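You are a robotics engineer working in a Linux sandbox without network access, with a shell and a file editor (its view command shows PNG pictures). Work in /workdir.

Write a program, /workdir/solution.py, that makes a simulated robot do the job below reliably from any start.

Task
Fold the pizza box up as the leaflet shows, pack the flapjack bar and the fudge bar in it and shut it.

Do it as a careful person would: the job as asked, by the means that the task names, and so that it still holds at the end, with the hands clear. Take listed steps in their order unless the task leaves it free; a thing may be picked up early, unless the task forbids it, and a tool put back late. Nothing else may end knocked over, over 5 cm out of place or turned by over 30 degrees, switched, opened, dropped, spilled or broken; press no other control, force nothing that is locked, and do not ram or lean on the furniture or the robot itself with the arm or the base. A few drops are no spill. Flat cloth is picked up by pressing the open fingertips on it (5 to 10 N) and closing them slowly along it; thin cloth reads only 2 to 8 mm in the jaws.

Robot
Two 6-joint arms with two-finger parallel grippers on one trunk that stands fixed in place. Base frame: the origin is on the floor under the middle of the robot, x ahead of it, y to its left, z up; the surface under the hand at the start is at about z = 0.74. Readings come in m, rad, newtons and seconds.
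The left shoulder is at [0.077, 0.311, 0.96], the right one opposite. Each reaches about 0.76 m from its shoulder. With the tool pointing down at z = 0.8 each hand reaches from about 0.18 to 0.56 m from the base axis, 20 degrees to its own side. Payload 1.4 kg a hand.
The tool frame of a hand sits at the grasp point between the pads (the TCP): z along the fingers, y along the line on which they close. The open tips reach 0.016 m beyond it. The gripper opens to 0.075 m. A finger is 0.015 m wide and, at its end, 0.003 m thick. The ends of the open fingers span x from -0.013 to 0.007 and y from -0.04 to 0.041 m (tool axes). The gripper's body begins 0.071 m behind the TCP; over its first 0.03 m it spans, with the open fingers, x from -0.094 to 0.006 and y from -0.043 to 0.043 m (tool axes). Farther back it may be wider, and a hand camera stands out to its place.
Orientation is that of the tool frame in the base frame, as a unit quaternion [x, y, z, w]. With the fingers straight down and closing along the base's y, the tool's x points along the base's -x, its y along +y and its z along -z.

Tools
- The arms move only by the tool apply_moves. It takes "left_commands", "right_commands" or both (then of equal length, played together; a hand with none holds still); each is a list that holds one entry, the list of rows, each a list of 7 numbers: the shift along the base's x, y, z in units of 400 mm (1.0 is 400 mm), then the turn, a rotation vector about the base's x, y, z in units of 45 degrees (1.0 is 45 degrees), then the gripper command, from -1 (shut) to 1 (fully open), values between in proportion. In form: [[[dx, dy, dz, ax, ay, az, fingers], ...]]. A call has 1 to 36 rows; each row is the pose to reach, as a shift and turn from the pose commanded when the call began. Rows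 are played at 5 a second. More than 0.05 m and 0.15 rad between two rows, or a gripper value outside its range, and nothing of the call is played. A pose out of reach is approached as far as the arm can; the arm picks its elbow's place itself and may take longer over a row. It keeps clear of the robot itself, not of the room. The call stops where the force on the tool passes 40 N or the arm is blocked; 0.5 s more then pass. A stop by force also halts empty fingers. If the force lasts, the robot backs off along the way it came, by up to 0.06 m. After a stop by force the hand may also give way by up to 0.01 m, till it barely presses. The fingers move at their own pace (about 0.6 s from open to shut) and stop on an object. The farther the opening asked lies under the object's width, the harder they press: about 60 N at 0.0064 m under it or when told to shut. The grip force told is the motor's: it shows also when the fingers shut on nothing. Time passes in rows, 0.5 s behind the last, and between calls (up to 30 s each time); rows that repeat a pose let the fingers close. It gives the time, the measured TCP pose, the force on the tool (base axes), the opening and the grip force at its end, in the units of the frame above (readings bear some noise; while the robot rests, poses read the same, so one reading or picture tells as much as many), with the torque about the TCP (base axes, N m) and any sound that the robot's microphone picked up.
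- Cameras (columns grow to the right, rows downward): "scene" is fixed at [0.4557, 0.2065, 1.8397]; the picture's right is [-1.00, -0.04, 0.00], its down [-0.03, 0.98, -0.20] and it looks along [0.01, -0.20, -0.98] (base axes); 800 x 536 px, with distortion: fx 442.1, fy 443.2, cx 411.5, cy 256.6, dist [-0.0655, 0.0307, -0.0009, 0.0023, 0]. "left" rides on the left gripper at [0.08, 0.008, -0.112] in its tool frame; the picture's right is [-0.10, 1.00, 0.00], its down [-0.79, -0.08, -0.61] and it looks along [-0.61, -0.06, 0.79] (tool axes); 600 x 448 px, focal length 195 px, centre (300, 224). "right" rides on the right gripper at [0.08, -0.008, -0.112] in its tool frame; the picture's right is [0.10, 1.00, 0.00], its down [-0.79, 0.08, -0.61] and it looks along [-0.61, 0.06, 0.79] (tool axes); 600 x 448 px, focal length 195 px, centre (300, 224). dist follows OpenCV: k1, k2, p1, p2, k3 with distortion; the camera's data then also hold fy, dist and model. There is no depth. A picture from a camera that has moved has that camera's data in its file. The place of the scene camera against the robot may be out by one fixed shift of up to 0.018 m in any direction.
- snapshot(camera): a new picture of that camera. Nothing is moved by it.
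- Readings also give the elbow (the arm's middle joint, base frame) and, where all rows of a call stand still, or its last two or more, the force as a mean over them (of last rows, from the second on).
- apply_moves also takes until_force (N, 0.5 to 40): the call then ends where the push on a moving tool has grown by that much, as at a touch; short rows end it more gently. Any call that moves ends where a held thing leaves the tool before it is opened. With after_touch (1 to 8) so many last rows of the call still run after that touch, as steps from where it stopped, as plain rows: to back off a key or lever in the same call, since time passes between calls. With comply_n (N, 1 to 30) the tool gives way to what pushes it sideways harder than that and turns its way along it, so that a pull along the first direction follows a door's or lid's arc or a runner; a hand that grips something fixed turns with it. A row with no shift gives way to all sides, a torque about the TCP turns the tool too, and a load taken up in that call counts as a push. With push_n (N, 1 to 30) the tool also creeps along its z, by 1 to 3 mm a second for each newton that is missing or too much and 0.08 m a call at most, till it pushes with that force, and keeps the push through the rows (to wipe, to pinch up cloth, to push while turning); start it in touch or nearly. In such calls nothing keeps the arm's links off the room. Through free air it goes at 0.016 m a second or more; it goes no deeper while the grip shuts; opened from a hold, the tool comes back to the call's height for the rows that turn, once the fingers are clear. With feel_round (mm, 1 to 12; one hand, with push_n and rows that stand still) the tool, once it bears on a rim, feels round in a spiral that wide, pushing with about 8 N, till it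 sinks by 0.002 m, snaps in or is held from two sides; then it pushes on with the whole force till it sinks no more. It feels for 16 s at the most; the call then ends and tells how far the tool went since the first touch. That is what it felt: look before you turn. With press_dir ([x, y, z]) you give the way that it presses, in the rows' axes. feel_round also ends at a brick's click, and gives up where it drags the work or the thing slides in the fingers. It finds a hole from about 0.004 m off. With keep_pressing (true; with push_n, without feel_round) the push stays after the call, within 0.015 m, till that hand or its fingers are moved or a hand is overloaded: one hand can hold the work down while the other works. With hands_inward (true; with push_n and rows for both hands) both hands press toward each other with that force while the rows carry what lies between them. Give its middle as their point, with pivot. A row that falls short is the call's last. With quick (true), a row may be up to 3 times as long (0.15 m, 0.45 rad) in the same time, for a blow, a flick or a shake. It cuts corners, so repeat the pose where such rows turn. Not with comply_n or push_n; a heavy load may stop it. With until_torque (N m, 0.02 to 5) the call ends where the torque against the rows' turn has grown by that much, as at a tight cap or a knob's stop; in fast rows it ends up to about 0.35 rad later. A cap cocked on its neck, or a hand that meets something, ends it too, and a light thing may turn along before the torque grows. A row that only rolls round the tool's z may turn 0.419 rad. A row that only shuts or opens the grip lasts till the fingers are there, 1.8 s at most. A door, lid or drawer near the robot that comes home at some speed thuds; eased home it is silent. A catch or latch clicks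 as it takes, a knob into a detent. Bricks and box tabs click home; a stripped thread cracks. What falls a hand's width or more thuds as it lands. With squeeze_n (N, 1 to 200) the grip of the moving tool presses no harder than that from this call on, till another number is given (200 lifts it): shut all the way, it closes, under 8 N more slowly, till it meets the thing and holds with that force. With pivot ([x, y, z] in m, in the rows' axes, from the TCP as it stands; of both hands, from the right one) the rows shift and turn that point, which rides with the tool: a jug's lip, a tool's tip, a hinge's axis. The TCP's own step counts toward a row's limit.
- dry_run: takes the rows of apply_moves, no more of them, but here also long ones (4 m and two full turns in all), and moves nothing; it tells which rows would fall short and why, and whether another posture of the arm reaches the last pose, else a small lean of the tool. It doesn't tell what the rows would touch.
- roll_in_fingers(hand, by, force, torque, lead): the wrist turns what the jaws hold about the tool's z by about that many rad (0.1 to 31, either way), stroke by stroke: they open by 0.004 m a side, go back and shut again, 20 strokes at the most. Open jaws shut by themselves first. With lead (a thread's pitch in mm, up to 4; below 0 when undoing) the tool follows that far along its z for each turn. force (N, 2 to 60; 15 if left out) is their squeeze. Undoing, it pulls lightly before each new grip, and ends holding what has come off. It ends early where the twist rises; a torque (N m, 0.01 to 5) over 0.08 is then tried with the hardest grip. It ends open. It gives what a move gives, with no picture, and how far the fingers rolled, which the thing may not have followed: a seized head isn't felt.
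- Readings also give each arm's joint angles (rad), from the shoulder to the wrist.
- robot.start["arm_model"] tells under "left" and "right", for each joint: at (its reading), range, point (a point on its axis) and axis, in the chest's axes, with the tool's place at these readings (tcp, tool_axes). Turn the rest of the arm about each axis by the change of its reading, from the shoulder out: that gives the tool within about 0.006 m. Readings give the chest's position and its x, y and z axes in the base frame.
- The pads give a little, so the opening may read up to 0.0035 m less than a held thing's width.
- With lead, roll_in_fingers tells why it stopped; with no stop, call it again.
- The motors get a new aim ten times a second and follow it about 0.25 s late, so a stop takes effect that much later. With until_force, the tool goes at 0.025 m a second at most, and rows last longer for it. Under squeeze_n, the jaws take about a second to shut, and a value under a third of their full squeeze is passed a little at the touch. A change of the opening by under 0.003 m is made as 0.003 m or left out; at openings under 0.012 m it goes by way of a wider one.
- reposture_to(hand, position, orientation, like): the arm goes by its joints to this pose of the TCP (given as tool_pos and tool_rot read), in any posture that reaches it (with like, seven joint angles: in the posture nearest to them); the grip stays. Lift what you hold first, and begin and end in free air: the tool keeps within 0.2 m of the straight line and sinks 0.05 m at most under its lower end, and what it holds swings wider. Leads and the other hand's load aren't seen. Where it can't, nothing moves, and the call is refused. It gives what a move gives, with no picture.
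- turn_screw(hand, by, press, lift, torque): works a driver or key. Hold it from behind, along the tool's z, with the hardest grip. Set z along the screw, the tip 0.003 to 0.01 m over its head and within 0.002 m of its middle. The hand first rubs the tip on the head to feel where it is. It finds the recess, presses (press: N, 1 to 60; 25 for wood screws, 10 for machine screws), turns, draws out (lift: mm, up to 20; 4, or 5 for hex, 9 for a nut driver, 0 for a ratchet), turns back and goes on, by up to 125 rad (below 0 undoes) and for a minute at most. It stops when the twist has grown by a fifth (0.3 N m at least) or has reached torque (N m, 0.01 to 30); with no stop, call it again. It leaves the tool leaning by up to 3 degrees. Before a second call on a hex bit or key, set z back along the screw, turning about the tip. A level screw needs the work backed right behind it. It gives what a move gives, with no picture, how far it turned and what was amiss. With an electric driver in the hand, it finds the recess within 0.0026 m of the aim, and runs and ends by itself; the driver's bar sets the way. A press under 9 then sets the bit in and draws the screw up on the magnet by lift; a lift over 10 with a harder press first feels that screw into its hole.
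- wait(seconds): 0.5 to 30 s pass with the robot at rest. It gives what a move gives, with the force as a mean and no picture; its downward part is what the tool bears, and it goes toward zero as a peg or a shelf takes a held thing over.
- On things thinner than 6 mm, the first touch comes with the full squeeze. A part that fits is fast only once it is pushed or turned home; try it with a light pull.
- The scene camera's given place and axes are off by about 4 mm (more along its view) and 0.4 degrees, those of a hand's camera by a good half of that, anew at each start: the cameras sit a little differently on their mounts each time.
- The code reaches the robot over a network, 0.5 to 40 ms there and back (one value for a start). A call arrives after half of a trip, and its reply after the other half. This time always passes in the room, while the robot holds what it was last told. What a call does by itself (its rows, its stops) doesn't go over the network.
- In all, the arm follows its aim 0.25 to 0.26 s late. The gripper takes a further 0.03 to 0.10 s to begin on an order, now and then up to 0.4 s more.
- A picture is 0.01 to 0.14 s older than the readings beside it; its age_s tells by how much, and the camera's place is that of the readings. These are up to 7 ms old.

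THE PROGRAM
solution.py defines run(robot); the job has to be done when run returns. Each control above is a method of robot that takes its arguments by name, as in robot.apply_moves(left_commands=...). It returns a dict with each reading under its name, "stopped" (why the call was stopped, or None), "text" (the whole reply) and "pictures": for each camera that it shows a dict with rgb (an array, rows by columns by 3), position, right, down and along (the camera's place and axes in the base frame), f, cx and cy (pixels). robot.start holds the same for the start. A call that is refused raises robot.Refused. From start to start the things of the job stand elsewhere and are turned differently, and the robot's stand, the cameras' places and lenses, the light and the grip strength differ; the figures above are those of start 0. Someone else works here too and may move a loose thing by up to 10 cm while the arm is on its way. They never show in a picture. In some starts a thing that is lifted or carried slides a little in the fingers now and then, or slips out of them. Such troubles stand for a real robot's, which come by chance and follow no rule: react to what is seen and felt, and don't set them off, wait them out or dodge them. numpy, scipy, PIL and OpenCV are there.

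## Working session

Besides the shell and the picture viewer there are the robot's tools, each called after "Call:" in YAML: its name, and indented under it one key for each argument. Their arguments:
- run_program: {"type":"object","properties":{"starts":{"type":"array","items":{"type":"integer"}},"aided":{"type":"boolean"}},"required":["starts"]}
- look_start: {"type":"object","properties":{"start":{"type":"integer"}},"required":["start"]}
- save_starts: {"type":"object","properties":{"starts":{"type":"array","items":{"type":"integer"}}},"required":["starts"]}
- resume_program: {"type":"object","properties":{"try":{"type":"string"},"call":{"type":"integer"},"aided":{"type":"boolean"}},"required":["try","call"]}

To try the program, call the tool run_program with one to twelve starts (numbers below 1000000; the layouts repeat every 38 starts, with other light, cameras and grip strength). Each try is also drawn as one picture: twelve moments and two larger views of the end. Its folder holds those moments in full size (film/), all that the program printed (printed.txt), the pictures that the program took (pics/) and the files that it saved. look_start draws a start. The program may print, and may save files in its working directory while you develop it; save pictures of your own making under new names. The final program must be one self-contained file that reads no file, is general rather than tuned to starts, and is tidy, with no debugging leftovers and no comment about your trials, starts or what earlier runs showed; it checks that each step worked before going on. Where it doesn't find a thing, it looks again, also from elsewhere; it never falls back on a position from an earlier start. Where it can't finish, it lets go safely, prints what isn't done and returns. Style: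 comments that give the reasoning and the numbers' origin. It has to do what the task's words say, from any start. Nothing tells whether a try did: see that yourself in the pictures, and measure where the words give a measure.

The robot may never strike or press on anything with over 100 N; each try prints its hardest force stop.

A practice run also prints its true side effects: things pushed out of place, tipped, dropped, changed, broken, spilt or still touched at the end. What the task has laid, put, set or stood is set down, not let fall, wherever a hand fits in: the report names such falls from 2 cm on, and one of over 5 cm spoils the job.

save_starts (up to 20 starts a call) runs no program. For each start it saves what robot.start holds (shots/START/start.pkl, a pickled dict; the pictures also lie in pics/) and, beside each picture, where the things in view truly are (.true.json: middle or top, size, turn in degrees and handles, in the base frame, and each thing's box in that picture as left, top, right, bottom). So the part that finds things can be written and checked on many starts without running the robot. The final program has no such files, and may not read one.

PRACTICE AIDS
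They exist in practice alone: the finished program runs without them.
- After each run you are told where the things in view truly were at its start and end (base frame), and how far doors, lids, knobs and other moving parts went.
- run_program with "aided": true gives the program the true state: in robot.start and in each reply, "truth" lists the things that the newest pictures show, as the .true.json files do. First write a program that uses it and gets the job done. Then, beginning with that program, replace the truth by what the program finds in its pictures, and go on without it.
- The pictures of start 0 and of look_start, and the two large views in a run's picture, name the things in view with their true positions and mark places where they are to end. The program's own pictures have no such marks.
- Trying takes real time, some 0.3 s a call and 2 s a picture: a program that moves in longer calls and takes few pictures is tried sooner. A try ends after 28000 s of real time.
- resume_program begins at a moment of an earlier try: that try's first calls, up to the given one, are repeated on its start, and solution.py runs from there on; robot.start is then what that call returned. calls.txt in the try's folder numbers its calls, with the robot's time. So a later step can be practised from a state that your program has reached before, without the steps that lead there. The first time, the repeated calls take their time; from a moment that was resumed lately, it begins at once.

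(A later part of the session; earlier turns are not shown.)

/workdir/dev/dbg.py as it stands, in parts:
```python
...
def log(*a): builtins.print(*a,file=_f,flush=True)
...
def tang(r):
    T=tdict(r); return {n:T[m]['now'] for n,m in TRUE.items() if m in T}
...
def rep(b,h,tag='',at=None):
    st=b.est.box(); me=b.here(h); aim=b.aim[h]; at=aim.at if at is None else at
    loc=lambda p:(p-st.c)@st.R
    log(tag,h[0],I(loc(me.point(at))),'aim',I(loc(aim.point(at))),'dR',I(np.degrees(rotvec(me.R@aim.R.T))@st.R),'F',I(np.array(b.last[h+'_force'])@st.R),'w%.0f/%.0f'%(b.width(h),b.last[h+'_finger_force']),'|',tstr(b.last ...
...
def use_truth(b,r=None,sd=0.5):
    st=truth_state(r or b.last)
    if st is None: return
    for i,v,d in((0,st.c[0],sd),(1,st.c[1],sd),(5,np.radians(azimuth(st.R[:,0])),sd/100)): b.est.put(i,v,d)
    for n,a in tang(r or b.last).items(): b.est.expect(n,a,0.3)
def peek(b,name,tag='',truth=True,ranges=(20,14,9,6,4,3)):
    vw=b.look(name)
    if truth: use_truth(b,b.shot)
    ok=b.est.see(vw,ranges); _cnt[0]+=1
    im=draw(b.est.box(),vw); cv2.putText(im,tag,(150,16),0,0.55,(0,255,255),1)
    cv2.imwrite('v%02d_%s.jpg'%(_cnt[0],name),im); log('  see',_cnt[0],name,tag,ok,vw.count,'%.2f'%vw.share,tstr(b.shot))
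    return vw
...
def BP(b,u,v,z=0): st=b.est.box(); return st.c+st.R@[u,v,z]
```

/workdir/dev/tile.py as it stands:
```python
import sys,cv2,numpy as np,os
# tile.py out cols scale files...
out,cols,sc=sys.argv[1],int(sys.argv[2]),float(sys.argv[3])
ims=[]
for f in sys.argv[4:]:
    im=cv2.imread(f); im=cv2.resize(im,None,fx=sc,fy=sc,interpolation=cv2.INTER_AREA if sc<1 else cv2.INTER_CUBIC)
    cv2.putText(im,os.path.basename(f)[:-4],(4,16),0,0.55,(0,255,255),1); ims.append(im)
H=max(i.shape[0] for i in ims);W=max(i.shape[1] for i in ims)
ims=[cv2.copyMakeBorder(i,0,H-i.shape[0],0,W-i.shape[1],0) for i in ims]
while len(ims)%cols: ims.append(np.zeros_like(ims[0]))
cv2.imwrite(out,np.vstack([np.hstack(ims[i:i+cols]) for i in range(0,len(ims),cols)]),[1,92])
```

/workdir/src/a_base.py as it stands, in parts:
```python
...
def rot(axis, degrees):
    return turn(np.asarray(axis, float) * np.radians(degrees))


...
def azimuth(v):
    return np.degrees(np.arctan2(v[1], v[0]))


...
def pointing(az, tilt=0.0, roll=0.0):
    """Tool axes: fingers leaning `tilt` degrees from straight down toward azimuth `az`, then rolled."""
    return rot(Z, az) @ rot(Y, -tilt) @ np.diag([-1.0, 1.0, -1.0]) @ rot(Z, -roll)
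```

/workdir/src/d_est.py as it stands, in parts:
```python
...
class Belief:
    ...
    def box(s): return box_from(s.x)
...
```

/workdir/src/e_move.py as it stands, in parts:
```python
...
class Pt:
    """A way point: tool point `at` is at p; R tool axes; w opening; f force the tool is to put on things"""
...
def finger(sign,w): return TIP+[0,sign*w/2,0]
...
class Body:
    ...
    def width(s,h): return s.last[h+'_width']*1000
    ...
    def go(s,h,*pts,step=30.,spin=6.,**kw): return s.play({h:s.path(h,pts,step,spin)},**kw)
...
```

```bash
cd /workdir; cat src/c_see.py src/d_est.py
```

```text
ANC=np.zeros((len(NAMES),len(HINGES)))
for _i,_n in enumerate(NAMES):
    while PANELS[_n][0]: ANC[_i,HINGES.index(_n)]=1; _n=PANELS[_n][0]
def bil(im,q):
    return cv2.remap(im,q[...,0].astype(np.float32),q[...,1].astype(np.float32),cv2.INTER_LINEAR,borderMode=cv2.BORDER_REPLICATE)
class View:
    def __init__(s,pic,hue=25.):
        s.pic=pic; p,s.R=cam_of(pic); s.p=p*1000
        im=cv2.GaussianBlur(pic['rgb'].astype(np.float32),(0,0),0.7)+4
        a=np.log(im[...,0]/im[...,1]); b=np.log(im[...,1]/im[...,2])
        s.h,s.sat,s.val=np.degrees(np.arctan2(a,b)),np.hypot(a,b),im.max(-1); s.sethue(hue)
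        s.lum=np.log(im[...,:2].mean(-1)+6)
    def sethue(s,hue):
        s.hue=hue; d=s.h-hue
        s.card=(ramp(d,-34,-10)*ramp(-d,-27,-13)*ramp(s.sat,0.14,0.28)*ramp(s.val,45,80)).astype(np.float32)
        s.grey=(1-ramp(s.sat,0.12,0.2)*ramp(s.val,45,75)).astype(np.float32)
    def px(s,P): return pix(s.pic,(P-s.p)@s.R)
    def inside(s,q,m=2):
        H,W=s.card.shape; return (q[...,0]>m)&(q[...,0]<W-1-m)&(q[...,1]>m)&(q[...,1]<H-1-m)
class State:
    def __init__(s,c,R,ang=None): s.c=np.array(c,float); s.R=np.array(R); s.ang={n:0. for n in HINGES}; s.ang.update(ang or {})
    def copy(s): return State(s.c,s.R,s.ang)
    def frames(s): return {n:(s.R@R,s.c+s.R@t) for n,(R,t) in frames(s.ang).items()}
def outline(st,vw,F=None):
    "edge samples that show in this view"
    F=F or st.frames(); idx=SAMP[:,0].astype(int)
    Rs=np.array([F[n][0] for n in NAMES])[idx]; ts=np.array([F[n][1] for n in NAMES])[idx]
    P=ts+Rs[:,:,0]*SAMP[:,1:2]+Rs[:,:,1]*SAMP[:,2:3]; Tn=Rs[:,:,0]*SAMP[:,3:4]+Rs[:,:,1]*SAMP[:,4:5]
    N=Rs[:,:,2]; O=np.cross(Tn,N); D=P-vw.p; dist=np.linalg.norm(D,axis=1)
    M=np.cross(Tn,D); M/=np.linalg.norm(M,axis=1)[:,None]+1e-9; M*=np.where((M*O).sum(1)<0,-1,1)[:,None]
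    ok=(D@vw.R[:,2]>0.25*dist)&vw.inside(vw.px(P))
    P,Tn,N,O,D,dist,M,idx=(x[ok] for x in(P,Tn,N,O,D,dist,M,idx))
    H=hits(F,vw.p,D-0.6*O); H[idx,np.arange(len(idx))]=np.inf
    ok=H.min(0)>1-4/dist
    E=P+N*np.sign((N*M).sum(1))[:,None]*THICK/2
    gap=np.maximum(3.5,3*dist/vw.pic['f'])
    Hb=hits(F,vw.p,E+M*gap[:,None]-vw.p); behind=Hb.min(0); bi=Hb.argmin(0)
    Nb=np.array([F[n][0][:,2] for n in NAMES])[bi]
    sil=~np.isfinite(behind)
    ok&=sil|(abs((Nb*N).sum(1))<0.9)|((behind-1)*dist>25)
    E,Tn,M,idx,sil=(x[ok] for x in(E,Tn,M,idx,sil))
    q=vw.px(E); t=vw.px(E+Tn*0.5)-q; tl=np.linalg.norm(t,axis=1); t/=tl[:,None]+1e-9
    n=np.c_[t[:,1],-t[:,0]]; n*=np.sign(((vw.px(E+M*0.5)-q)*n).sum(1))[:,None]
    return E,q,t,n,idx,sil,tl*2
def _ridges(step=6.):
    out=[]
    def add(panel,a,b,flat):
        a,b=np.array(a,float),np.array(b,float); L=np.linalg.norm(b-a); k=max(1,int(L/step))
        for s in (np.arange(k)+0.5)/k: out.append((NAMES.index(panel),*(a+(b-a)*s),*((b-a)/L),flat))
    for s,n in((1,'+'),(-1,'-')):
        add('base',(85.6,32*s),(85.6,62*s),('front',))
        add('base',(-85,86.6*s),(85,86.6*s),('side'+n,)); add('lid',(-305,82*s),(-155,82*s),('wing'+n,))
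        add('front',(95,88.3*s),(142,88.3*s),('front','side'+n,'fear'+n)); add('back',(-95,88.3*s),(-142,88.3*s),('back','side'+n,'bear'+n))
        add('side'+n,(88.2,92*s),(88.2,134*s),('fear'+n,)); add('side'+n,(-88.2,92*s),(-88.2,134*s),('bear'+n,))
    add('base',(-91.6,-82),(-91.6,82),('back',)); add('back',(-144.6,-78),(-144.6,78),('lid',)); add('lid',(-317.6,-73),(-317.6,73),('flap',))
    return np.array([o[:5] for o in out]),np.array([[n in o[5] for n in HINGES] for o in out])
RIDGE,RFLAT=_ridges()
def creases(st,vw,F):
    ok=~(RFLAT&(abs(np.array([st.ang[n] for n in HINGES]))>8)).any(1); S=RIDGE[ok]; idx=S[:,0].astype(int)
    Rs=np.array([F[n][0] for n in NAMES])[idx]; ts=np.array([F[n][1] for n in NAMES])[idx]
    P=ts+Rs[:,:,0]*S[:,1:2]+Rs[:,:,1]*S[:,2:3]+Rs[:,:,2]*THICK/2; Tn=Rs[:,:,0]*S[:,3:4]+Rs[:,:,1]*S[:,4:5]
    D=P-vw.p; dist=np.linalg.norm(D,axis=1)
    ok=(D@vw.R[:,2]>0.25*dist)&vw.inside(vw.px(P))&(-(D*Rs[:,:,2]).sum(1)>0.3*dist)&(dist<1.6*vw.pic['f'])
    ok[ok]=hits(F,vw.p,D[ok]).min(0)>0.999
    P,Tn,idx=P[ok],Tn[ok],idx[ok]
    q=vw.px(P); t=vw.px(P+Tn*0.5)-q; tl=np.linalg.norm(t,axis=1); t/=tl[:,None]+1e-9
    return P,q,t,np.c_[t[:,1],-t[:,0]],idx,np.zeros(len(q),bool),tl*2
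def match_crease(vw,q,t,n,rng):
    s=np.arange(-rng-5,rng+6.); Q=q[:,None,None]+n[:,None,None]*s[None,:,None,None]+t[:,None,None]*np.arange(-4,5,2.)[None,None,:,None]
    Q=Q.reshape(len(q),-1,2); get=lambda im:bil(im,Q).reshape(len(q),len(s),5).mean(2)
    C,L=get(vw.card),get(vw.lum); sh=lambda A,k:A[:,5+k:A.shape[1]-5+k]
    mid=(sh(L,-1)+2*sh(L,0)+sh(L,1))/4; a,b=(sh(L,-5)+sh(L,-4))/2-mid,(sh(L,5)+sh(L,4))/2-mid
    r=(a+b)/2*np.minimum(sh(C,-5),sh(C,5)); ss=s[5:-5]
    k=np.clip(r.argmax(1),1,len(ss)-2); i=np.arange(len(q)); both=np.minimum(a,b)[i,k]
    a,b,c=r[i,k-1],r[i,k],r[i,k+1]; den=a-2*b+c
    d=ss[k]+np.clip(np.where(den<-1e-6,0.5*(a-c)/np.minimum(den,-1e-6),0),-1,1)
    return d,(b>0.035)&(both>0.02)&(b>=a)&(b>=c)&vw.inside(q+n*d[:,None],6)
def measure(st,vw,F,rng):
    E,q,t,n,idx,sil,ppm=outline(st,vw,F)
    if len(q)<3: return None
    A=[E,q,n,idx,sil,ppm,*match(vw,q,t,n,sil,rng)]
    if rng<=12:
        E,q,t,n,idx,sil,ppm=creases(st,vw,F)
        if len(q): A=[np.concatenate(x) for x in zip(A,[E,q,n,idx,sil,ppm,*match_crease(vw,q,t,n,rng)])]
    return A
def match(vw,q,t,n,sil,rng):
    s=np.arange(-rng-3,rng+4.); Q=q[:,None,None]+n[:,None,None]*s[None,:,None,None]+t[:,None,None]*np.array([-1.5,0,1.5])[None,None,:,None]
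    Q=Q.reshape(len(q),-1,2); get=lambda im:bil(im,Q).reshape(len(q),len(s),3).mean(2)
    C,L,G=get(vw.card),get(vw.lum),get(vw.grey)
    sh=lambda A,k:A[:,3+k:A.shape[1]-3+k]
    step=(sh(C,-3)+2*sh(C,-2)+3*sh(C,-1)-3*sh(C,1)-2*sh(C,2)-sh(C,3))/6
    step*=1-np.maximum(sh(G,2),sh(G,3))*0.9
    inner=np.minimum(abs(sh(L,-2)+2*sh(L,-1)-2*sh(L,1)-sh(L,2))/3/0.15,3)**0.5*np.minimum(sh(C,-3),sh(C,3))*0.6
    r=np.where(sil[:,None],step,inner); ss=s[3:-3]
    k=np.clip((r*np.exp(-0.25*(ss/rng)**2)).argmax(1),1,len(ss)-2); i=np.arange(len(q))
    a,b,c=r[i,k-1],r[i,k],r[i,k+1]; den=a-2*b+c
    d=ss[k]+np.clip(np.where(den<-1e-6,0.5*(a-c)/np.minimum(den,-1e-6),0),-1,1)
    good=(b>np.where(sil,0.4,0.35))&vw.inside(q+n*d[:,None],4)&(b>=a)&(b>=c)
    return d,good
NB=6+len(HINGES)
def box_state(y): return State(y[:3],turn(y[3:6]),dict(zip(HINGES,np.degrees(y[6:NB]))))
def box_from(y): return State(y[:3],turn([y[3],y[4],0])@turn([0,0,y[5]]),dict(zip(HINGES,np.degrees(y[6:NB]))))
def fit(vw,y0,C,p0,R0,pivot,ranges,start=None):
    """y: box place, tilt and yaw, creases, camera shift and turn about the pivot; prior y0, C"""
    y=y0.copy() if start is None else start.copy(); L=np.linalg.cholesky(C+np.eye(len(y))*1e-12); A=np.eye(len(y)); share=count=miss=0
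    for rng in ranges:
        st=box_from(y); dR=turn(y[NB+3:]); vw.R=dR@R0; vw.p=pivot+y[NB:NB+3]+dR@(p0-pivot)
        F=st.frames(); M=measure(st,vw,F,rng)
        if M is None: break
        E,q,n,idx,sil,ppm,d,good=M; seen=bil(vw.grey,(q+n*2)[None])[0]<0.5
        count=int((good&(abs(d)<1.5)).sum()); share=(good&(abs(d)<1.5)&sil).sum()/max((sil&seen).sum(),1)
        miss=int((sil&seen&~(good&(abs(d)<2))).sum())
        vw.hit=np.bincount(idx[good&(abs(d)<2)],minlength=len(NAMES)); vw.all=np.bincount(idx[seen],minlength=len(NAMES))
        if good.sum()<8: break
        E,q,n,idx,sil,d,ppm=(x[good] for x in(E,q,n,idx,sil,d,ppm))
        ax=np.array([F[k][0]@cross([*PANELS[k][2],0],Z) for k in HINGES]); pv=np.array([F[k][1]+F[k][0]@[*PANELS[k][1],0] for k in HINGES])
        g=np.stack([((vw.px(E+e*0.2)-q)*n).sum(1)*5 for e in np.eye(3)],1)
        J=np.c_[g,np.cross(E-st.c,g),(np.cross(ax[None],E[:,None]-pv[None])*g[:,None]).sum(2)*ANC[idx],-g,-np.cross(E-pivot-y[NB:NB+3],g)]@L
        w=np.where(sil,1,0.4)*np.clip(ppm*5/6,0.1,1)/(1.5**2+(0.7*np.linalg.norm(g,axis=1))**2)*min(1,6/rng)
        x0=np.linalg.solve(L,y-y0); x=np.zeros(len(y))
        for c in (1.0,0.7,0.5,0.4):
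            ww=w/(1+((d-J@x)/max(c*rng,1.2))**2)**2; A=J.T@(J*ww[:,None])+np.eye(len(y))
            x=np.linalg.solve(A,J.T@(ww*d)-x0)
        y=y+L@x
    dR=turn(y[NB+3:]); vw.R=dR@R0; vw.p=pivot+y[NB:NB+3]+dR@(p0-pivot)
    vw.count,vw.share=count,share; vw.score=count-0.5*miss-0.7*np.sum(np.linalg.solve(L,y-y0)**2)
    return y,L@np.linalg.inv(A)@L.T
ARM={'left':NB,'right':NB+28}; SCENE=NB+56
HUE={}
def arm_pose(h,q,e):
    p0,R0,pts,ax=forward(h,q); qq=q+e[:6]; qq[1:5]+=e[18:22]*weight_torque(pts,ax,R0)
    p,R,_,_=forward(h,qq); Rb=turn(e[15:18])
    return Rb@(p-pts[0])+pts[0]+e[12:15]+e[22:25]-p0,turn(e[25:28])@Rb@R@R0.T
LOCAL=np.array([0.9]*3+[0.004]*3)
class Belief:
    def __init__(s,start):
        arm=np.r_[[0.004,0.008,0.008,0.05,0.04,0.04],[2]*3,[0.005]*3,[25,25,6],[0.008,0.012,0.003],[0.002,0.002,0.007,0.009],LOCAL]
        s.x=np.zeros(SCENE+6); s.x[2]=TABLE
        s.P=np.diag(np.r_[[30,30,0.2,0.001,0.001,0.1],[0.002]*len(HINGES),arm,arm,[10,10,10,0.007,0.007,0.007]]**2)
        s.hue={c:25. for c in('left','right','scene')}
        for h in HANDS:
            o=ARM[h]; s.x[o+18:o+22]=[0.002,0.001,0.013,0.02]; s.x[o+16]=-0.012; s.x[o+1]=-0.008
            q=np.delete(start[h+'_joint angles'],2)
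            s.update(lambda x:arm_pose(h,q,x[o:o+28])[0],range(o,o+28),np.zeros(3),[4,4,4])
    def jac(s,f,cols):
        y=f(s.x); H=np.zeros((len(y),len(s.x)))
        for i in cols:
            x=s.x.copy(); x[i]+=1e-4; H[:,i]=(f(x)-y)/1e-4
        return y,H
    def update(s,f,cols,value,sd):
        y,H=s.jac(f,cols); S=H@s.P@H.T+np.diag(np.square(sd)); K=s.P@H.T@np.linalg.inv(S)
        s.x=s.x+K@(value-y); s.P=s.P-K@S@K.T
    def box(s): return box_from(s.x)
    def loosen(s,place=0,yaw=0,tilt=0,**creases):
        for i,v in((0,place),(1,place),(5,np.radians(yaw)),(2,tilt*2),(3,np.radians(tilt)),(4,np.radians(tilt))): s.P[i,i]+=v*v
    def put(s,i,value,sd): s.x[i]=value; s.P[i,:]=0; s.P[:,i]=0; s.P[i,i]=sd*sd
    def expect(s,name,deg,sd): s.put(6+HINGES.index(name),np.radians(deg),np.radians(sd))
    def moved(s,h,amount):
        i=np.arange(ARM[h]+22,ARM[h]+28); k=np.exp(-amount)
        s.x[i]*=k; s.P[i,:]*=k; s.P[:,i]*=k; s.P[i,i]+=(1-k*k)*LOCAL**2
    def true(s,h,p,R,x=None):
        x=s.x if x is None else x
        dp,dR=arm_pose(h,inverse(h,p,R),x[ARM[h]:ARM[h]+28]); return p+dp,dR@R
    def joints(s,h,p,R):
        q=inverse(h,p,R)
        for _ in range(3):
            dp,dR=arm_pose(h,q,s.x[ARM[h]:ARM[h]+28]); q=inverse(h,p-dp,dR.T@R)
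        return q
    def camera(s,name,pic,tool,x):
        p,R=cam_of(pic); p=p*1000
        if name=='scene': return p+x[SCENE:SCENE+3],turn(x[SCENE+3:])@R
        tp,tR=s.true(name,*tool,x); o=ARM[name]; M=tR@turn(x[o+9:o+12])@tool[1].T
        return tp+tR@x[o+6:o+9]+M@(p-tool[0]),M@R
    def view(s,name,pic,tool):
        vw=View(pic,s.hue[name]); vw.name,vw.tool=name,tool; vw.p,vw.R=s.camera(name,pic,tool,s.x); return vw
    def see(s,vw,ranges=(20,14,9,6,4,3),least=0.45,tries=5):
        name=vw.name; p0,R0=s.camera(name,vw.pic,vw.tool,s.x); pivot=p0 if name=='scene' else s.true(name,*vw.tool)[0]
        def f(x):
            p,R=s.camera(name,vw.pic,vw.tool,x); D=R@R0.T
            return np.r_[x[:NB],p+D@(pivot-p0)-pivot,(D[2,1]-D[1,2])/2,(D[0,2]-D[2,0])/2,(D[1,0]-D[0,1])/2]
        y0,H=s.jac(f,range(SCENE,SCENE+6) if name=='scene' else range(ARM[name],ARM[name]+28)); H[:NB,:NB]=np.eye(NB)
        C=H@s.P@H.T+np.diag(np.r_[np.zeros(NB),[0.2]*3,[0.0007]*3]**2)+np.eye(NB+6)*1e-12
        y,Cp=fit(vw,y0,C,p0,R0,pivot,ranges)
        if vw.share<0.7:
            best=(vw.score,y); L=np.linalg.cholesky(C); dice=np.random.default_rng(0)
            for _ in range(tries):
                y,_=fit(vw,y0,C,p0,R0,pivot,ranges,y0+L@dice.normal(size=len(y0)))
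                if vw.score>best[0]: best=(vw.score,y)
                if vw.share>0.7: break
            y,Cp=fit(vw,y0,C,p0,R0,pivot,ranges[-2:],best[1])
        if vw.count<20 or vw.share<least: return False
        K=s.P@H.T@np.linalg.inv(C); s.x=s.x+K@(y-y0); P=s.P-K@(C-Cp)@K.T; s.P=(P+P.T)/2
        return True
    def touched(s,h,tool,point,z):
        def f(x):
            p,R=s.true(h,*tool,x); return (p+R@point)[2:]
        s.update(f,range(ARM[h],ARM[h]+28),np.array([z]),[0.7])
```

```bash
cd /workdir; cat src/e_move.py dev/dbg.py dev/e.py dev/show.sh dev/mk.sh; ls runs; cat runs/010_start2/out.txt
```

```text
FRICTION=np.radians([0.27,0.8,0.5,0.4,0.47,0.45])
STIFF=np.array([80,80,80,40,10,10.])
class Pt:
    """A way point: tool point `at` is at p; R tool axes; w opening; f force the tool is to put on things"""
    def __init__(s,p,R,w,at=TIP,f=(0,0,0)):
        s.R=R; s.w=w; s.at=np.array(at,float); s.f=np.array(f,float); s.tcp=np.array(p,float)-R@s.at
    def point(s,at=TIP): return s.tcp+s.R@at
    def but(s,shift=(0,0,0),w=None,f=None):
        return Pt(s.point(s.at)+shift,s.R,s.w if w is None else w,s.at,s.f if f is None else f)
def finger(sign,w): return TIP+[0,sign*w/2,0]
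def between(a,b,step,spin=6.):
    pa,pb=a.point(b.at),b.point(b.at); d=rotvec(b.R@a.R.T)
    n=max(1,int(np.ceil(max(np.linalg.norm(pb-pa)/step,np.linalg.norm(b.tcp-a.tcp)/36,np.degrees(np.linalg.norm(d))/spin,np.linalg.norm(b.f-a.f)/6,abs(b.w-a.w)/max(step*1.5,6)))))
    return [Pt(pa+(pb-pa)*t,turn(d*t)@a.R,a.w+(b.w-a.w)*t,b.at,a.f+(b.f-a.f)*t) for t in np.arange(1,n+1)/n]
class Body:
    def __init__(s,robot):
        s.robot=robot; s.last=robot.start; s.est=Belief(robot.start)
        s.cmd={h:s.read(h) for h in HANDS}; s.aim={h:s.here(h) for h in HANDS}
        s.lead={h:np.zeros(6) for h in HANDS}; s.bias={h:np.zeros(6) for h in HANDS}; s.fric={h:FRICTION.copy() for h in HANDS}
        s.q={h:inverse(h,*s.read(h)) for h in HANDS}; s.heard=[]
    def read(s,h): return np.array(s.last[h+'_tool_pos'])*1000,Rotation.from_quat(s.last[h+'_tool_rot']).as_matrix()
    def width(s,h): return s.last[h+'_width']*1000
    def here(s,h):
        p,R=s.est.true(h,*s.read(h)); return Pt(p,R,min(s.width(h),OPEN),np.zeros(3))
    def path(s,h,pts,step=30.,spin=6.):
        out=[s.aim[h]]
        for p in pts: out+=between(out[-1],p,step,spin)
        return out[1:]
    def row(s,h,pt):
        q=s.est.joints(h,pt.tcp,pt.R); s.lead[h]=np.clip(s.lead[h]+(q-s.q[h])/0.003,-1,1); s.q[h]=q
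        p,R,pts,ax=forward(h,q); tau=np.cross(ax,p+R@pt.at-pts)@pt.f/1000
        p,R,_,_=forward(h,np.clip(q+s.fric[h]*s.lead[h]+s.bias[h]+tau/STIFF,Q_LOW+[0,0,-0.08,0,0,0]+0.01,Q_HIGH-0.01))
        return p,R,pt
    def play(s,paths,free=False,**kw):
        rows={h:[s.row(h,p) for p in v] for h,v in paths.items()}; n=max(len(v) for v in rows.values())
        rows={h:v+v[-1:]*(n-len(v)) for h,v in rows.items()}
        i=0
        while i<n:
            out=[]; prev={h:s.cmd[h] for h in rows}
            while i<n:
                d={h:(rows[h][i][0]-prev[h][0],rotvec(rows[h][i][1]@prev[h][1].T)) for h in rows}
                k=int(max(max(np.linalg.norm(a)/48,np.linalg.norm(b)/0.144) for a,b in d.values()))+1
                if len(out)+k>36 and out: break
                for t in np.arange(1,k+1)/k: out.append({h:(prev[h][0]+d[h][0]*t,turn(d[h][1]*t)@prev[h][1],rows[h][i][2]) for h in rows})
                prev={h:rows[h][i][:2] for h in rows}; i+=1
            args={h+'_commands':[[[*((r[h][0]-s.cmd[h][0])/400).tolist(),*(rotvec(r[h][1]@s.cmd[h][1].T)/(np.pi/4)).tolist(),float(np.clip(2*r[h][2].w/OPEN-1,-1,1))] for r in out]] for h in rows}
            was={h:s.read(h) for h in rows}
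            s.last=s.robot.apply_moves(**args,**kw); s.note()
            for h in rows:
                s.cmd[h]=out[-1][h][:2]; s.aim[h]=out[-1][h][2]; p,R=s.read(h)
                s.est.moved(h,np.linalg.norm(p-was[h][0])/120+np.linalg.norm(rotvec(R@was[h][1].T))/0.7+0.03)
            if s.last['stopped']:
                for h in rows: s.cmd[h]=s.read(h); w=s.aim[h].w; s.aim[h]=s.here(h); s.aim[h].w=w; s.q[h]=inverse(h,*s.read(h)); s.lead[h]*=0
                return False
        if free:
            for h in rows:
                e=np.clip(s.q[h]-inverse(h,*s.read(h)),-0.02,0.02); e[1:4]*=ramp(s.q[h][2],0.6,1.0)
                s.bias[h]+=0.25*e; s.fric[h]=np.clip(s.fric[h]+0.2*e*s.lead[h],0.4*FRICTION,2*FRICTION)
        return True
    def note(s): pass
    def go(s,h,*pts,step=30.,spin=6.,**kw): return s.play({h:s.path(h,pts,step,spin)},**kw)
    def look(s,name):
        r=s.robot.snapshot(camera=name); s.shot=r
        return s.est.view(name,r['pictures'][name],None if name=='scene' else s.read(name))
import pickle,builtins,os,time
np.set_printoptions(suppress=True,linewidth=200,precision=1)
_f=open('out.txt','w')
def log(*a): builtins.print(*a,file=_f,flush=True)
def I(v): return ','.join('%.0f'%x for x in np.ravel(v)).replace('-0','0')
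def I1(v): return ','.join('%.1f'%x for x in np.ravel(v))
def tdict(r): return {t['name'].replace('pizza box ',''):t for t in r.get('truth',[])}
def tang(r):
    T=tdict(r); return {n:T[m]['now'] for n,m in TRUE.items() if m in T}
def truth_state(r):
    T=tdict(r)
    if 'pizza box' not in T: return None
    c=np.array(T['pizza box']['centre'])*1000; a=T['pizza box']['yaw']-90
    st=State([c[0],c[1],740],rot(Z,a),tang(r)); st.tilt=T['pizza box']['tilt']
    A=[];Bq=[]
    for n in('front','back','side+','side-'):
        if TRUE[n] in T: A.append([*PANELS[n][1],0]); Bq.append(np.array(T[TRUE[n]]['pivot'])*1000)
    if len(A)>=3 and st.tilt<1:
        A=np.array(A+[[0,0,0]]);Bq=np.array(Bq+[c]); a=A[:,0]+1j*A[:,1]; b=Bq[:,0]+1j*Bq[:,1]
        th=np.angle(((b-b.mean())*np.conj(a-a.mean())).sum()); cc=b.mean()-a.mean()*np.exp(1j*th)
        st.c[:2]=cc.real,cc.imag; st.R=turn([0,0,th])
    return st
def tstr(r):
    st=truth_state(r)
    return ' '.join('%s=%.0f'%(k,v) for k,v in tang(r).items() if abs(v)>=1)+(' B%s,%.0f%s'%(I(st.c[:2]),azimuth(st.R[:,0]),' TILT%s'%st.tilt if st.tilt else '') if st else '')
def rep(b,h,tag='',at=None):
    st=b.est.box(); me=b.here(h); aim=b.aim[h]; at=aim.at if at is None else at
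    loc=lambda p:(p-st.c)@st.R
    log(tag,h[0],I(loc(me.point(at))),'aim',I(loc(aim.point(at))),'dR',I(np.degrees(rotvec(me.R@aim.R.T))@st.R),'F',I(np.array(b.last[h+'_force'])@st.R),'w%.0f/%.0f'%(b.width(h),b.last[h+'_finger_force']),'|',tstr(b.last))
def draw(st,vw,sc=1):
    im=cv2.resize(vw.pic['rgb'][...,::-1],None,fx=sc,fy=sc); A=measure(st,vw,st.frames(),3)
    if A is None: return im
    E,q,n,idx,sil,ppm,d,good=A
    for qq,s,g in zip(q,sil,good): cv2.circle(im,tuple(int(x) for x in (qq+0.5)*sc),1,((255,0,0) if s else (255,255,0)) if g else (0,0,255),-1)
    return im
_STD=('time_s','left_','right_','chest','right joints','left joints')
def _note(s):
    s.calls=getattr(s,'calls',0)+1
    x=[l for l in s.last['text'].split('\n') if not l.startswith(_STD)]
    if x or s.last['stopped']: log('   !!',s.last['stopped'],x)
Body.note=_note
_cnt=[0]
def use_truth(b,r=None,sd=0.5):
    st=truth_state(r or b.last)
    if st is None: return
    for i,v,d in((0,st.c[0],sd),(1,st.c[1],sd),(5,np.radians(azimuth(st.R[:,0])),sd/100)): b.est.put(i,v,d)
    for n,a in tang(r or b.last).items(): b.est.expect(n,a,0.3)
def peek(b,name,tag='',truth=True,ranges=(20,14,9,6,4,3)):
    vw=b.look(name)
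    if truth: use_truth(b,b.shot)
    ok=b.est.see(vw,ranges); _cnt[0]+=1
    im=draw(b.est.box(),vw); cv2.putText(im,tag,(150,16),0,0.55,(0,255,255),1)
    cv2.imwrite('v%02d_%s.jpg'%(_cnt[0],name),im); log('  see',_cnt[0],name,tag,ok,vw.count,'%.2f'%vw.share,tstr(b.shot))
    return vw
def save(b,name):
    d={k:v for k,v in b.__dict__.items() if k not in('robot','last','shot')}; est=d.pop('est'); aim=d.pop('aim')
    pickle.dump((d,est.__dict__,{h:a.__dict__ for h,a in aim.items()}),open('ck_%s.pkl'%name,'wb')); log('CHECKPOINT',name,'t',b.last['time_s'])
def load(robot,path,cls=None):
    cls=cls or Body; b=cls.__new__(cls); d,e,aim=pickle.load(open(path,'rb')); b.__dict__.update(d); b.robot=robot; b.last=robot.start
    b.est=Belief.__new__(Belief); b.est.__dict__.update(e); b.aim={}
    for h,a in aim.items(): b.aim[h]=Pt.__new__(Pt); b.aim[h].__dict__.update(a)
    return b
def BP(b,u,v,z=0): st=b.est.box(); return st.c+st.R@[u,v,z]
def run(robot):
    b=Body(robot); use_truth(b); log(os.path.exists('/workdir/dev/e.py'),os.getcwd())
    st=b.est.box(); az=azimuth(st.R[:,0]); U,V=st.R[:,0],st.R[:,1]; R0=pointing(az); h='right'
    b.go(h,Pt(BP(b,-30,-40,120),R0,75),free=True); rep(b,h); peek(b,h,ranges=(30,20,12,8,5,4,3))
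    b.go(h,Pt(BP(b,0,-60,80),pointing(az,10,-70),75),free=True); rep(b,h); peek(b,h)
    def P(v,z,a,w,f=0): return Pt(BP(b,-30,v,z),rot(U,a)@R0,w,finger(1,w),(0,0,-f))
    def g(*a,**k): b.go(h,P(*a),step=6,spin=3,**k); rep(b,h)
    b.go(h,P(-72,25,2,75),free=True); rep(b,h); peek(b,h)
    g(-72,8,2,75,free=True); g(-72,2.6,2,75,10); peek(b,h)
    g(-72,2.6,2,66,10); g(-72,2.6,2,62,10); peek(b,h)
    for a,w in ((-8,61),(-16,61),(-24,58),(-32,58),(-40,55),(-48,55)):
        g(-72,2.6,a,w,10)
        if a in(-16,-48): peek(b,h)
    g(-72,2.6,-48,75,10); peek(b,h)
# show.sh [cols scale pattern]: log and pictures of the newest run
cd /workdir; d=$(ls -dt runs/* | head -1); cat $d/out.txt; tail -5 $d/printed.txt | cut -c1-300; f=$(ls $d/v*.jpg 2>/dev/null | tail -n ${3:-6}); [ -n "$f" ] && python3 dev/tile.py view/a.jpg ${1:-3} ${2:-0.8} $f
cd /workdir; cat src/[a-y]_*.py dev/dbg.py dev/e.py > solution.py; python3 -c "import ast;ast.parse(open('solution.py').read())"
003_start4
004_start4
005_start2
006_start2
007_start2
008_start10
008_start2
009_start2
010_start2
True /workdir/runs/010_start2
 r -35,-39,120 aim -30,-40,120 dR 0,1,0 F -6,0,-1 w75/0 |  B393,-17,41
  see 1 right  True 254 0.81  B393,-17,41
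 r -1,-61,79 aim 0,-60,80 dR 0,0,0 F 8,-1,-1 w75/0 |  B393,-17,41
  see 2 right  True 248 0.89  B393,-17,41
 r -28,-74,26 aim -30,-72,25 dR 0,0,0 F -5,0,2 w75/0 |  B393,-17,41
  see 3 right  True 207 0.76  B393,-17,41
 r -30,-71,9 aim -30,-72,8 dR 0,0,0 F 0,1,2 w75/0 |  B393,-17,41
 r -35,-71,1 aim -30,-72,3 dR 0,1,0 F -5,1,11 w75/0 |  B393,-17,41
  see 4 right  True 185 0.74  B393,-17,41
 r -34,-73,1 aim -30,-72,3 dR 0,1,0 F -4,0,8 w67/4 |  B394,-18,41
 r -34,-76,1 aim -30,-72,3 dR 0,1,0 F 3,-3,7 w62/0 |  B393,-16,41
  see 5 right  True 170 0.74  B393,-16,41
 r -35,-77,2 aim -30,-72,3 dR -1,1,0 F 4,-2,7 w62/0 |  B393,-16,41
 r -35,-76,1 aim -30,-72,3 dR 0,1,-1 F 4,-2,8 w62/0 |  B393,-16,41
  see 6 right  True 162 0.83  B393,-16,41
 r -35,-76,2 aim -30,-72,3 dR 0,1,-1 F -1,-3,6 w58/0 |  B393,-16,41
 r -35,-76,2 aim -30,-72,3 dR -1,1,0 F -5,-2,11 w58/0 |  B393,-16,41
 r -35,-76,2 aim -30,-72,3 dR -1,1,-1 F 3,-2,9 w54/0 |  B393,-16,41
 r -35,-76,2 aim -30,-72,3 dR 0,1,-1 F -3,-4,9 w54/0 |  B393,-16,41
  see 7 right  True 118 0.91  B393,-16,41
 r -34,-78,4 aim -30,-72,3 dR -2,1,0 F 5,0,7 w74/0 |  B392,-16,41
  see 8 right  True 127 0.88  B392,-16,41
```

```bash
cd /workdir; sh dev/show.sh 3 0.8 6 >/dev/null; cat runs/010_start2/printed.txt | tail -20 | cut -c1-300; ls runs/010_start2 runs/010_start2/film
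```

```text
runs/010_start2:
calls.txt
film
film.png
out.txt
pics
printed.txt
solution.py
v01_right.jpg
v02_right.jpg
v03_right.jpg
v04_right.jpg
v05_right.jpg
v06_right.jpg
v07_right.jpg
v08_right.jpg

runs/010_start2/film:
00_0s.png
01_0s.png
02_5s.png
03_5s.png
04_5s.png
05_10s.png
06_10s.png
07_16s.png
08_16s.png
09_16s.png
10_21s.png
11_21s.png
```

View /workdir/view/a.jpg

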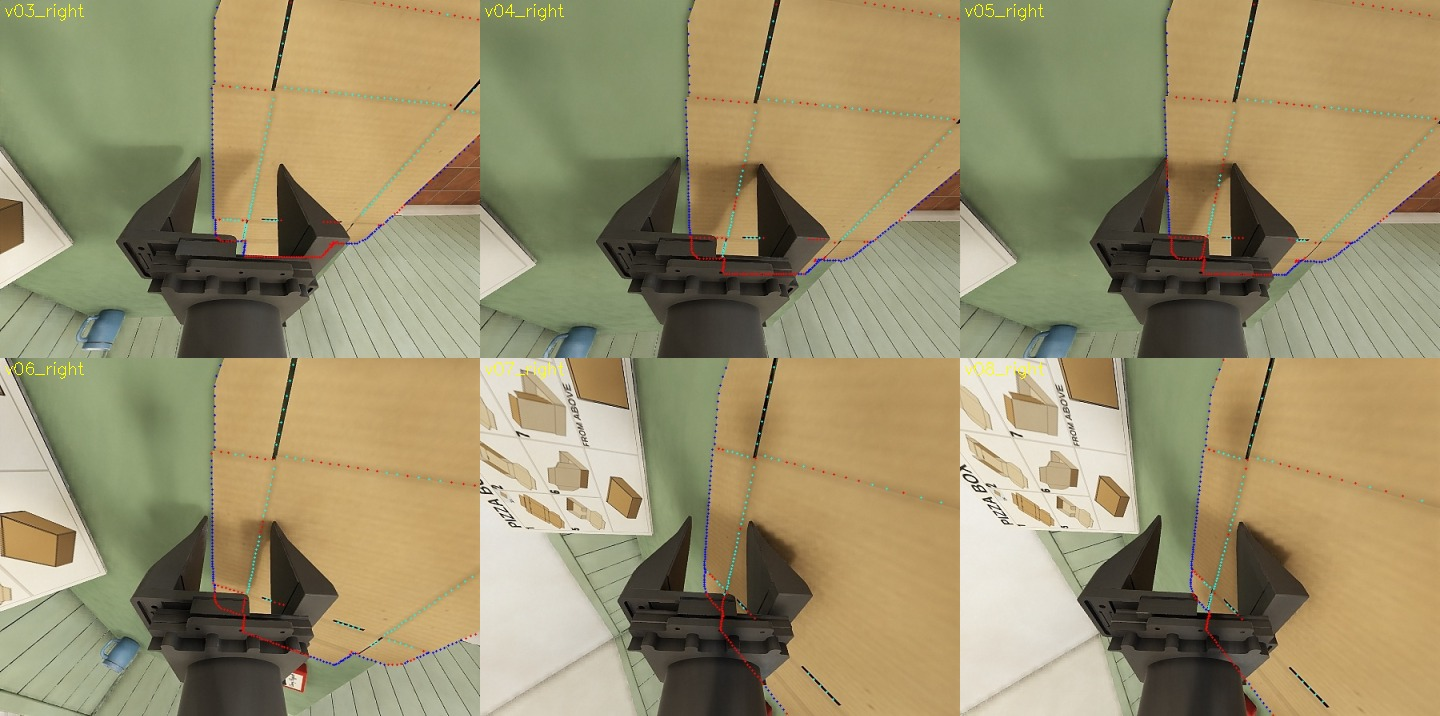

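View /workdir/start0/pics/000_scene.png

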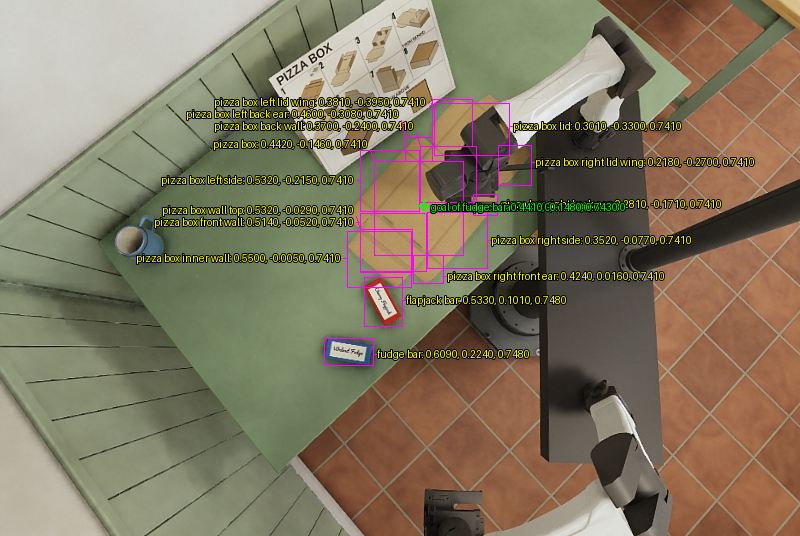

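```bash
cd /workdir; cat > dev/e.py <<'E'
def run(robot):
    b=Body(robot); use_truth(b)
    st=b.est.box(); az=azimuth(st.R[:,0]); U,V=st.R[:,0],st.R[:,1]; R0=pointing(az); h='right'
    b.go(h,Pt(BP(b,-30,-40,120),R0,75),free=True); rep(b,h); peek(b,h,ranges=(30,20,12,8,5,4,3))
    b.go(h,Pt(BP(b,0,-60,80),pointing(az,10,-70),75),free=True); rep(b,h); peek(b,h)
    def P(v,z,a,w,f=0,wa=None): return Pt(BP(b,-30,v,z),rot(U,a)@R0,w,finger(1,wa or w),(0,0,-f))
    def g(*a,**k): b.go(h,P(*a),step=6,spin=3,**k); rep(b,h); log('      ',tang(b.last).get('side-'))
    b.go(h,P(-72,25,2,75),free=True); rep(b,h); peek(b,h)
    for a0,F,S in((4,20,8),(6,28,12)):
        log('trial',a0,F,S)
        g(-70,8,a0,75,free=True); g(-70,2.6,a0,75,F)
        g(-70,2.6,a0,55,F,69,squeeze_n=S); peek(b,h)
        for a in (1,-2,-5,-8,-12,-16,-24):
            g(-70,2.6,a,50,F,69)
            if a in(-8,-24): peek(b,h)
        g(-70,2.6,-24,75,F); g(-70,25,0,75); use_truth(b)
E
sh dev/mk.sh
```

```text
(no output)
```

Call:
run_program:
  starts: [2]
  aided: true

```text
start 2: the program ran to its end; ended at 37 s after 36 calls; force stops 0; side effects: none; picture: runs/011_start2/film.png
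truly, at the start (base frame, m): pizza box middle [0.393, -0.017, 0.741], turned 131.0 degrees; flapjack bar middle [0.594, 0.215, 0.748], turned -124.0 degrees; pizza box inside top [0.392, -0.018, 0.743], turned 131.0 degrees; fudge bar middle [0.683, 0.07, 0.748], turned 73.0 degrees; pizza box back wall middle [0.304, -0.095, 0.741], turned to -0.0 degrees (shut 90.0, open 0.0); pizza box left back ear middle [0.379, -0.179, 0.741], turned to 0.0 degrees (shut 90.0, open 0.0); pizza box lid middle [0.219, -0.169, 0.741], turned to 0.0 degrees (shut 90.0, open 0.0); pizza box right back ear middle [0.23, -0.009, 0.741], turned to 0.0 degrees (shut 90.0, open 0.0); pizza box left lid wing middle [0.284, -0.249, 0.741], turned to 0.0 degrees (shut 90.0, open 0.0); pizza box right lid wing middle [0.149, -0.094, 0.741], turned to 0.0 degrees (shut 90.0, open 0.0); pizza box left side middle [0.467, -0.102, 0.741], turned to -0.0 degrees (shut 90.0, open 0.0); pizza box right side middle [0.318, 0.068, 0.741], turned to -0.0 degrees (shut 90.0, open 0.0); pizza box lid flap middle [0.138, -0.241, 0.741], turned to 0.0 degrees (shut 90.0, open 0.0); pizza box front wall middle [0.482, 0.061, 0.741], turned to -0.0 degrees (shut 90.0, open 0.0); pizza box left front ear middle [0.556, -0.024, 0.741], turned to -0.0 degrees (shut 90.0, open 0.0); pizza box right front ear middle [0.407, 0.146, 0.741], turned to -0.0 degrees (shut 90.0, open 0.0)
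truly, at the end (base frame, m): pizza box middle [0.397, -0.021, 0.742], turned 131.0 degrees; flapjack bar middle [0.594, 0.215, 0.748], turned -124.0 degrees; pizza box inside top [0.396, -0.022, 0.743], turned 131.0 degrees; fudge bar middle [0.683, 0.07, 0.748], turned 73.0 degrees; pizza box left side middle [0.471, -0.107, 0.742], turned to 2.1 degrees (shut 90.0, open 0.0); pizza box left back ear middle [0.382, -0.183, 0.742], turned to 0.0 degrees (shut 90.0, open 0.0); pizza box back wall middle [0.308, -0.098, 0.742], turned to 0.0 degrees (shut 90.0, open 0.0); pizza box left front ear middle [0.56, -0.03, 0.742], turned to 0.0 degrees (shut 90.0, open 0.0); pizza box front wall middle [0.487, 0.056, 0.742], turned to 0.0 degrees (shut 90.0, open 0.0); pizza box left lid wing middle [0.287, -0.252, 0.742], turned to 0.0 degrees (shut 90.0, open 0.0); pizza box wall top middle [0.509, 0.076, 0.742], turned to -0.0 degrees (shut 90.0, open 0.0); pizza box right side middle [0.323, 0.065, 0.742], turned to 0.0 degrees (shut 90.0, open 0.0); pizza box lid middle [0.222, -0.172, 0.741], turned to -0.0 degrees (shut 90.0, open 0.0); pizza box inner wall middle [0.532, 0.095, 0.742], turned to -0.0 degrees (shut 90.0, open 0.0); pizza box right back ear middle [0.234, -0.013, 0.742], turned to 0.0 degrees (shut 90.0, open 0.0); pizza box right front ear middle [0.412, 0.141, 0.742], turned to 0.1 degrees (shut 90.0, open 0.0)
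truly, parts that move: pizza box back wall turns from 90 (shut) to 0 (open) degrees: -0 at the start, -0 to -0 on the way, 0 at the end; pizza box left back ear turns from 90 (shut) to 0 (open) degrees: 0 at the start, 0 to 0 on the way, 0 at the end; pizza box lid turns from 90 (shut) to 0 (open) degrees: 0 at the start, 0 to 0 on the way, -0 at the end; pizza box right back ear turns from 90 (shut) to 0 (open) degrees: 0 at the start, 0 to 0 on the way, 0 at the end; pizza box left lid wing turns from 90 (shut) to 0 (open) degrees: 0 at the start, 0 to 0 on the way, 0 at the end; pizza box right lid wing turns from 90 (shut) to 0 (open) degrees: 0 at the start, 0 to 0 on the way, 0 at the end; pizza box left side turns from 90 (shut) to 0 (open) degrees: -0 at the start, -0 to 17.2 on the way, 2.1 at the end; pizza box right side turns from 90 (shut) to 0 (open) degrees: -0 at the start, -0 to -0 on the way, 0 at the end
```

```bash
cd /workdir; sh dev/show.sh 3 0.8 6
```

```text
 r -36,-40,120 aim -30,-40,120 dR 0,1,0 F -7,0,-1 w75/0 |  B393,-17,41
  see 1 right  True 254 0.81  B393,-17,41
 r 0,-61,80 aim 0,-60,80 dR 0,0,0 F 7,0,-1 w75/0 |  B393,-17,41
  see 2 right  True 247 0.89  B393,-17,41
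 r -29,-74,25 aim -30,-72,25 dR 0,0,0 F -10,1,1 w75/0 |  B393,-17,41
  see 3 right  True 204 0.79  B393,-17,41
trial 4 20 8
 r -26,-70,12 aim -30,-70,8 dR 0,-1,0 F 2,1,1 w75/0 |  B393,-17,41
       -0.0
 r -32,-72,0 aim -30,-70,3 dR -2,1,1 F -3,3,19 w74/0 |  B393,-17,41
       0.0
 r -32,-74,0 aim -30,-70,3 dR -2,1,0 F 5,-2,17 w68/9 |  B394,-18,41
       -0.0
  see 4 right  True 161 0.64  B394,-18,41
 r -31,-68,1 aim -30,-70,3 dR 1,0,1 F 3,-2,15 w68/9 |  B394,-18,41
       0.9
 r -31,-68,1 aim -30,-70,3 dR 1,0,1 F 5,-3,17 w68/8 | side-=4 B394,-18,41
       4.5
 r -32,-68,1 aim -30,-70,3 dR 1,1,1 F 5,-2,17 w68/7 | side-=8 B394,-18,41
       8.5
 r -32,-68,1 aim -30,-70,3 dR 1,0,0 F 4,-2,17 w68/5 | side-=12 B394,-18,41
       11.9
  see 5 right  True 129 0.70 side-=12 B394,-18,41
 r -32,-64,1 aim -30,-70,3 dR 1,0,-1 F -2,2,16 w50/0 |  B395,-19,41
       0.0
 r -32,-62,0 aim -30,-70,3 dR 2,0,-1 F 4,-1,14 w50/0 |  B395,-19,41
       0.0
 r -32,-62,-2 aim -30,-70,3 dR 2,0,-1 F 0,0,16 w50/0 |  B395,-19,41
       0.0
  see 6 right  True 154 0.71  B395,-19,41
 r -32,-71,3 aim -30,-70,3 dR 0,0,-1 F 2,-1,16 w74/0 |  B395,-19,41
       0.0
 r -31,-70,22 aim -30,-70,25 dR 0,0,0 F -4,2,-1 w74/0 |  B395,-19,41
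       0.0
trial 6 28 12
 r -31,-71,8 aim -30,-70,8 dR 0,0,0 F -7,3,0 w74/0 |  B395,-19,41
       0.0
 r -35,-73,2 aim -30,-70,3 dR -4,2,1 F -1,6,27 w74/0 |  B395,-19,41
       0.0
 r -37,-75,1 aim -30,-70,3 dR -4,2,1 F 6,-1,24 w67/13 |  B398,-22,41
       0.0
  see 7 right  True 165 0.69  B398,-22,41
 r -35,-69,2 aim -30,-70,3 dR 0,1,1 F 5,-1,23 w67/12 | side-=2 B398,-22,41
       1.6
 r -35,-69,2 aim -30,-70,3 dR 1,1,1 F 4,-2,24 w67/11 | side-=5 B398,-22,41
       4.9
 r -36,-69,3 aim -30,-70,3 dR 1,1,1 F 3,-1,24 w66/11 | side-=8 B398,-21,41
       8.5
 r -36,-68,3 aim -30,-70,3 dR 1,1,1 F 4,-3,24 w66/10 | side-=12 B398,-21,41
       11.8
  see 8 right  True 131 0.74 side-=12 B398,-21,41
 r -36,-69,3 aim -30,-70,3 dR 1,1,1 F 3,-3,24 w66/8 | side-=17 B398,-21,41
       17.2
 r -34,-65,2 aim -30,-70,3 dR 1,1,-1 F -1,0,24 w51/0 | side-=2 B397,-21,41
       2.1
 r -35,-64,0 aim -30,-70,3 dR 2,1,-1 F 3,-2,23 w50/0 | side-=2 B397,-21,41
       2.1
  see 9 right  True 154 0.71 side-=2 B397,-21,41
 r -34,-73,4 aim -30,-70,3 dR -1,1,-1 F 2,0,23 w74/0 | side-=2 B397,-21,41
       2.1
 r -33,-70,21 aim -30,-70,25 dR 0,0,0 F -7,3,1 w75/0 | side-=2 B397,-21,41
       2.1
```

```bash
cd /workdir; cat > dev/e.py <<'E'
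def run(robot):
    b=Body(robot); use_truth(b)
    st=b.est.box(); az=azimuth(st.R[:,0]); U,V=st.R[:,0],st.R[:,1]; R0=pointing(az); h='right'
    b.go(h,Pt(BP(b,-30,-40,120),R0,75),free=True); peek(b,h,ranges=(30,20,12,8,5,4,3))
    b.go(h,Pt(BP(b,0,-60,80),pointing(az,10,-70),75),free=True); peek(b,h)
    def P(v,z,a,w,f=0,wa=None): return Pt(BP(b,-20,v,z),rot(U,a)@R0,w,finger(1,wa or w),(0,0,-f))
    def g(*a,**k): b.go(h,P(*a),step=60,spin=3,**k); rep(b,h,str(a))
    b.go(h,P(-72,25,2,75),free=True); peek(b,h)
    a0,F,S=4,20,10
    g(-72,8,a0,75,free=True); g(-72,2.6,a0,75,F)
    g(-72,2.6,a0,0,F,68,squeeze_n=S)
    for a in (-2,-8,-12,-16,-20,-25,-30):
        g(-72,2.6,a,0,F,b.width(h),squeeze_n=S)
        if a in(-8,-30): peek(b,h)
    g(-72,2.6,-30,75,F,b.width(h)); 
    g(-72,2.6,0,75,F)
    g(-72,2.6,0,60,F); peek(b,h)
    for a,w in((-10,55),(-20,50),(-30,45),(-30,75),(-30,38),(-30,75),(-30,30),(-30,75),(-30,24),(-30,75)):
        g(-72,2.6,a,w,F)
        if w in(45,24): peek(b,h)
    peek(b,h)
E
sh dev/mk.sh
```

```text
(no output)
```

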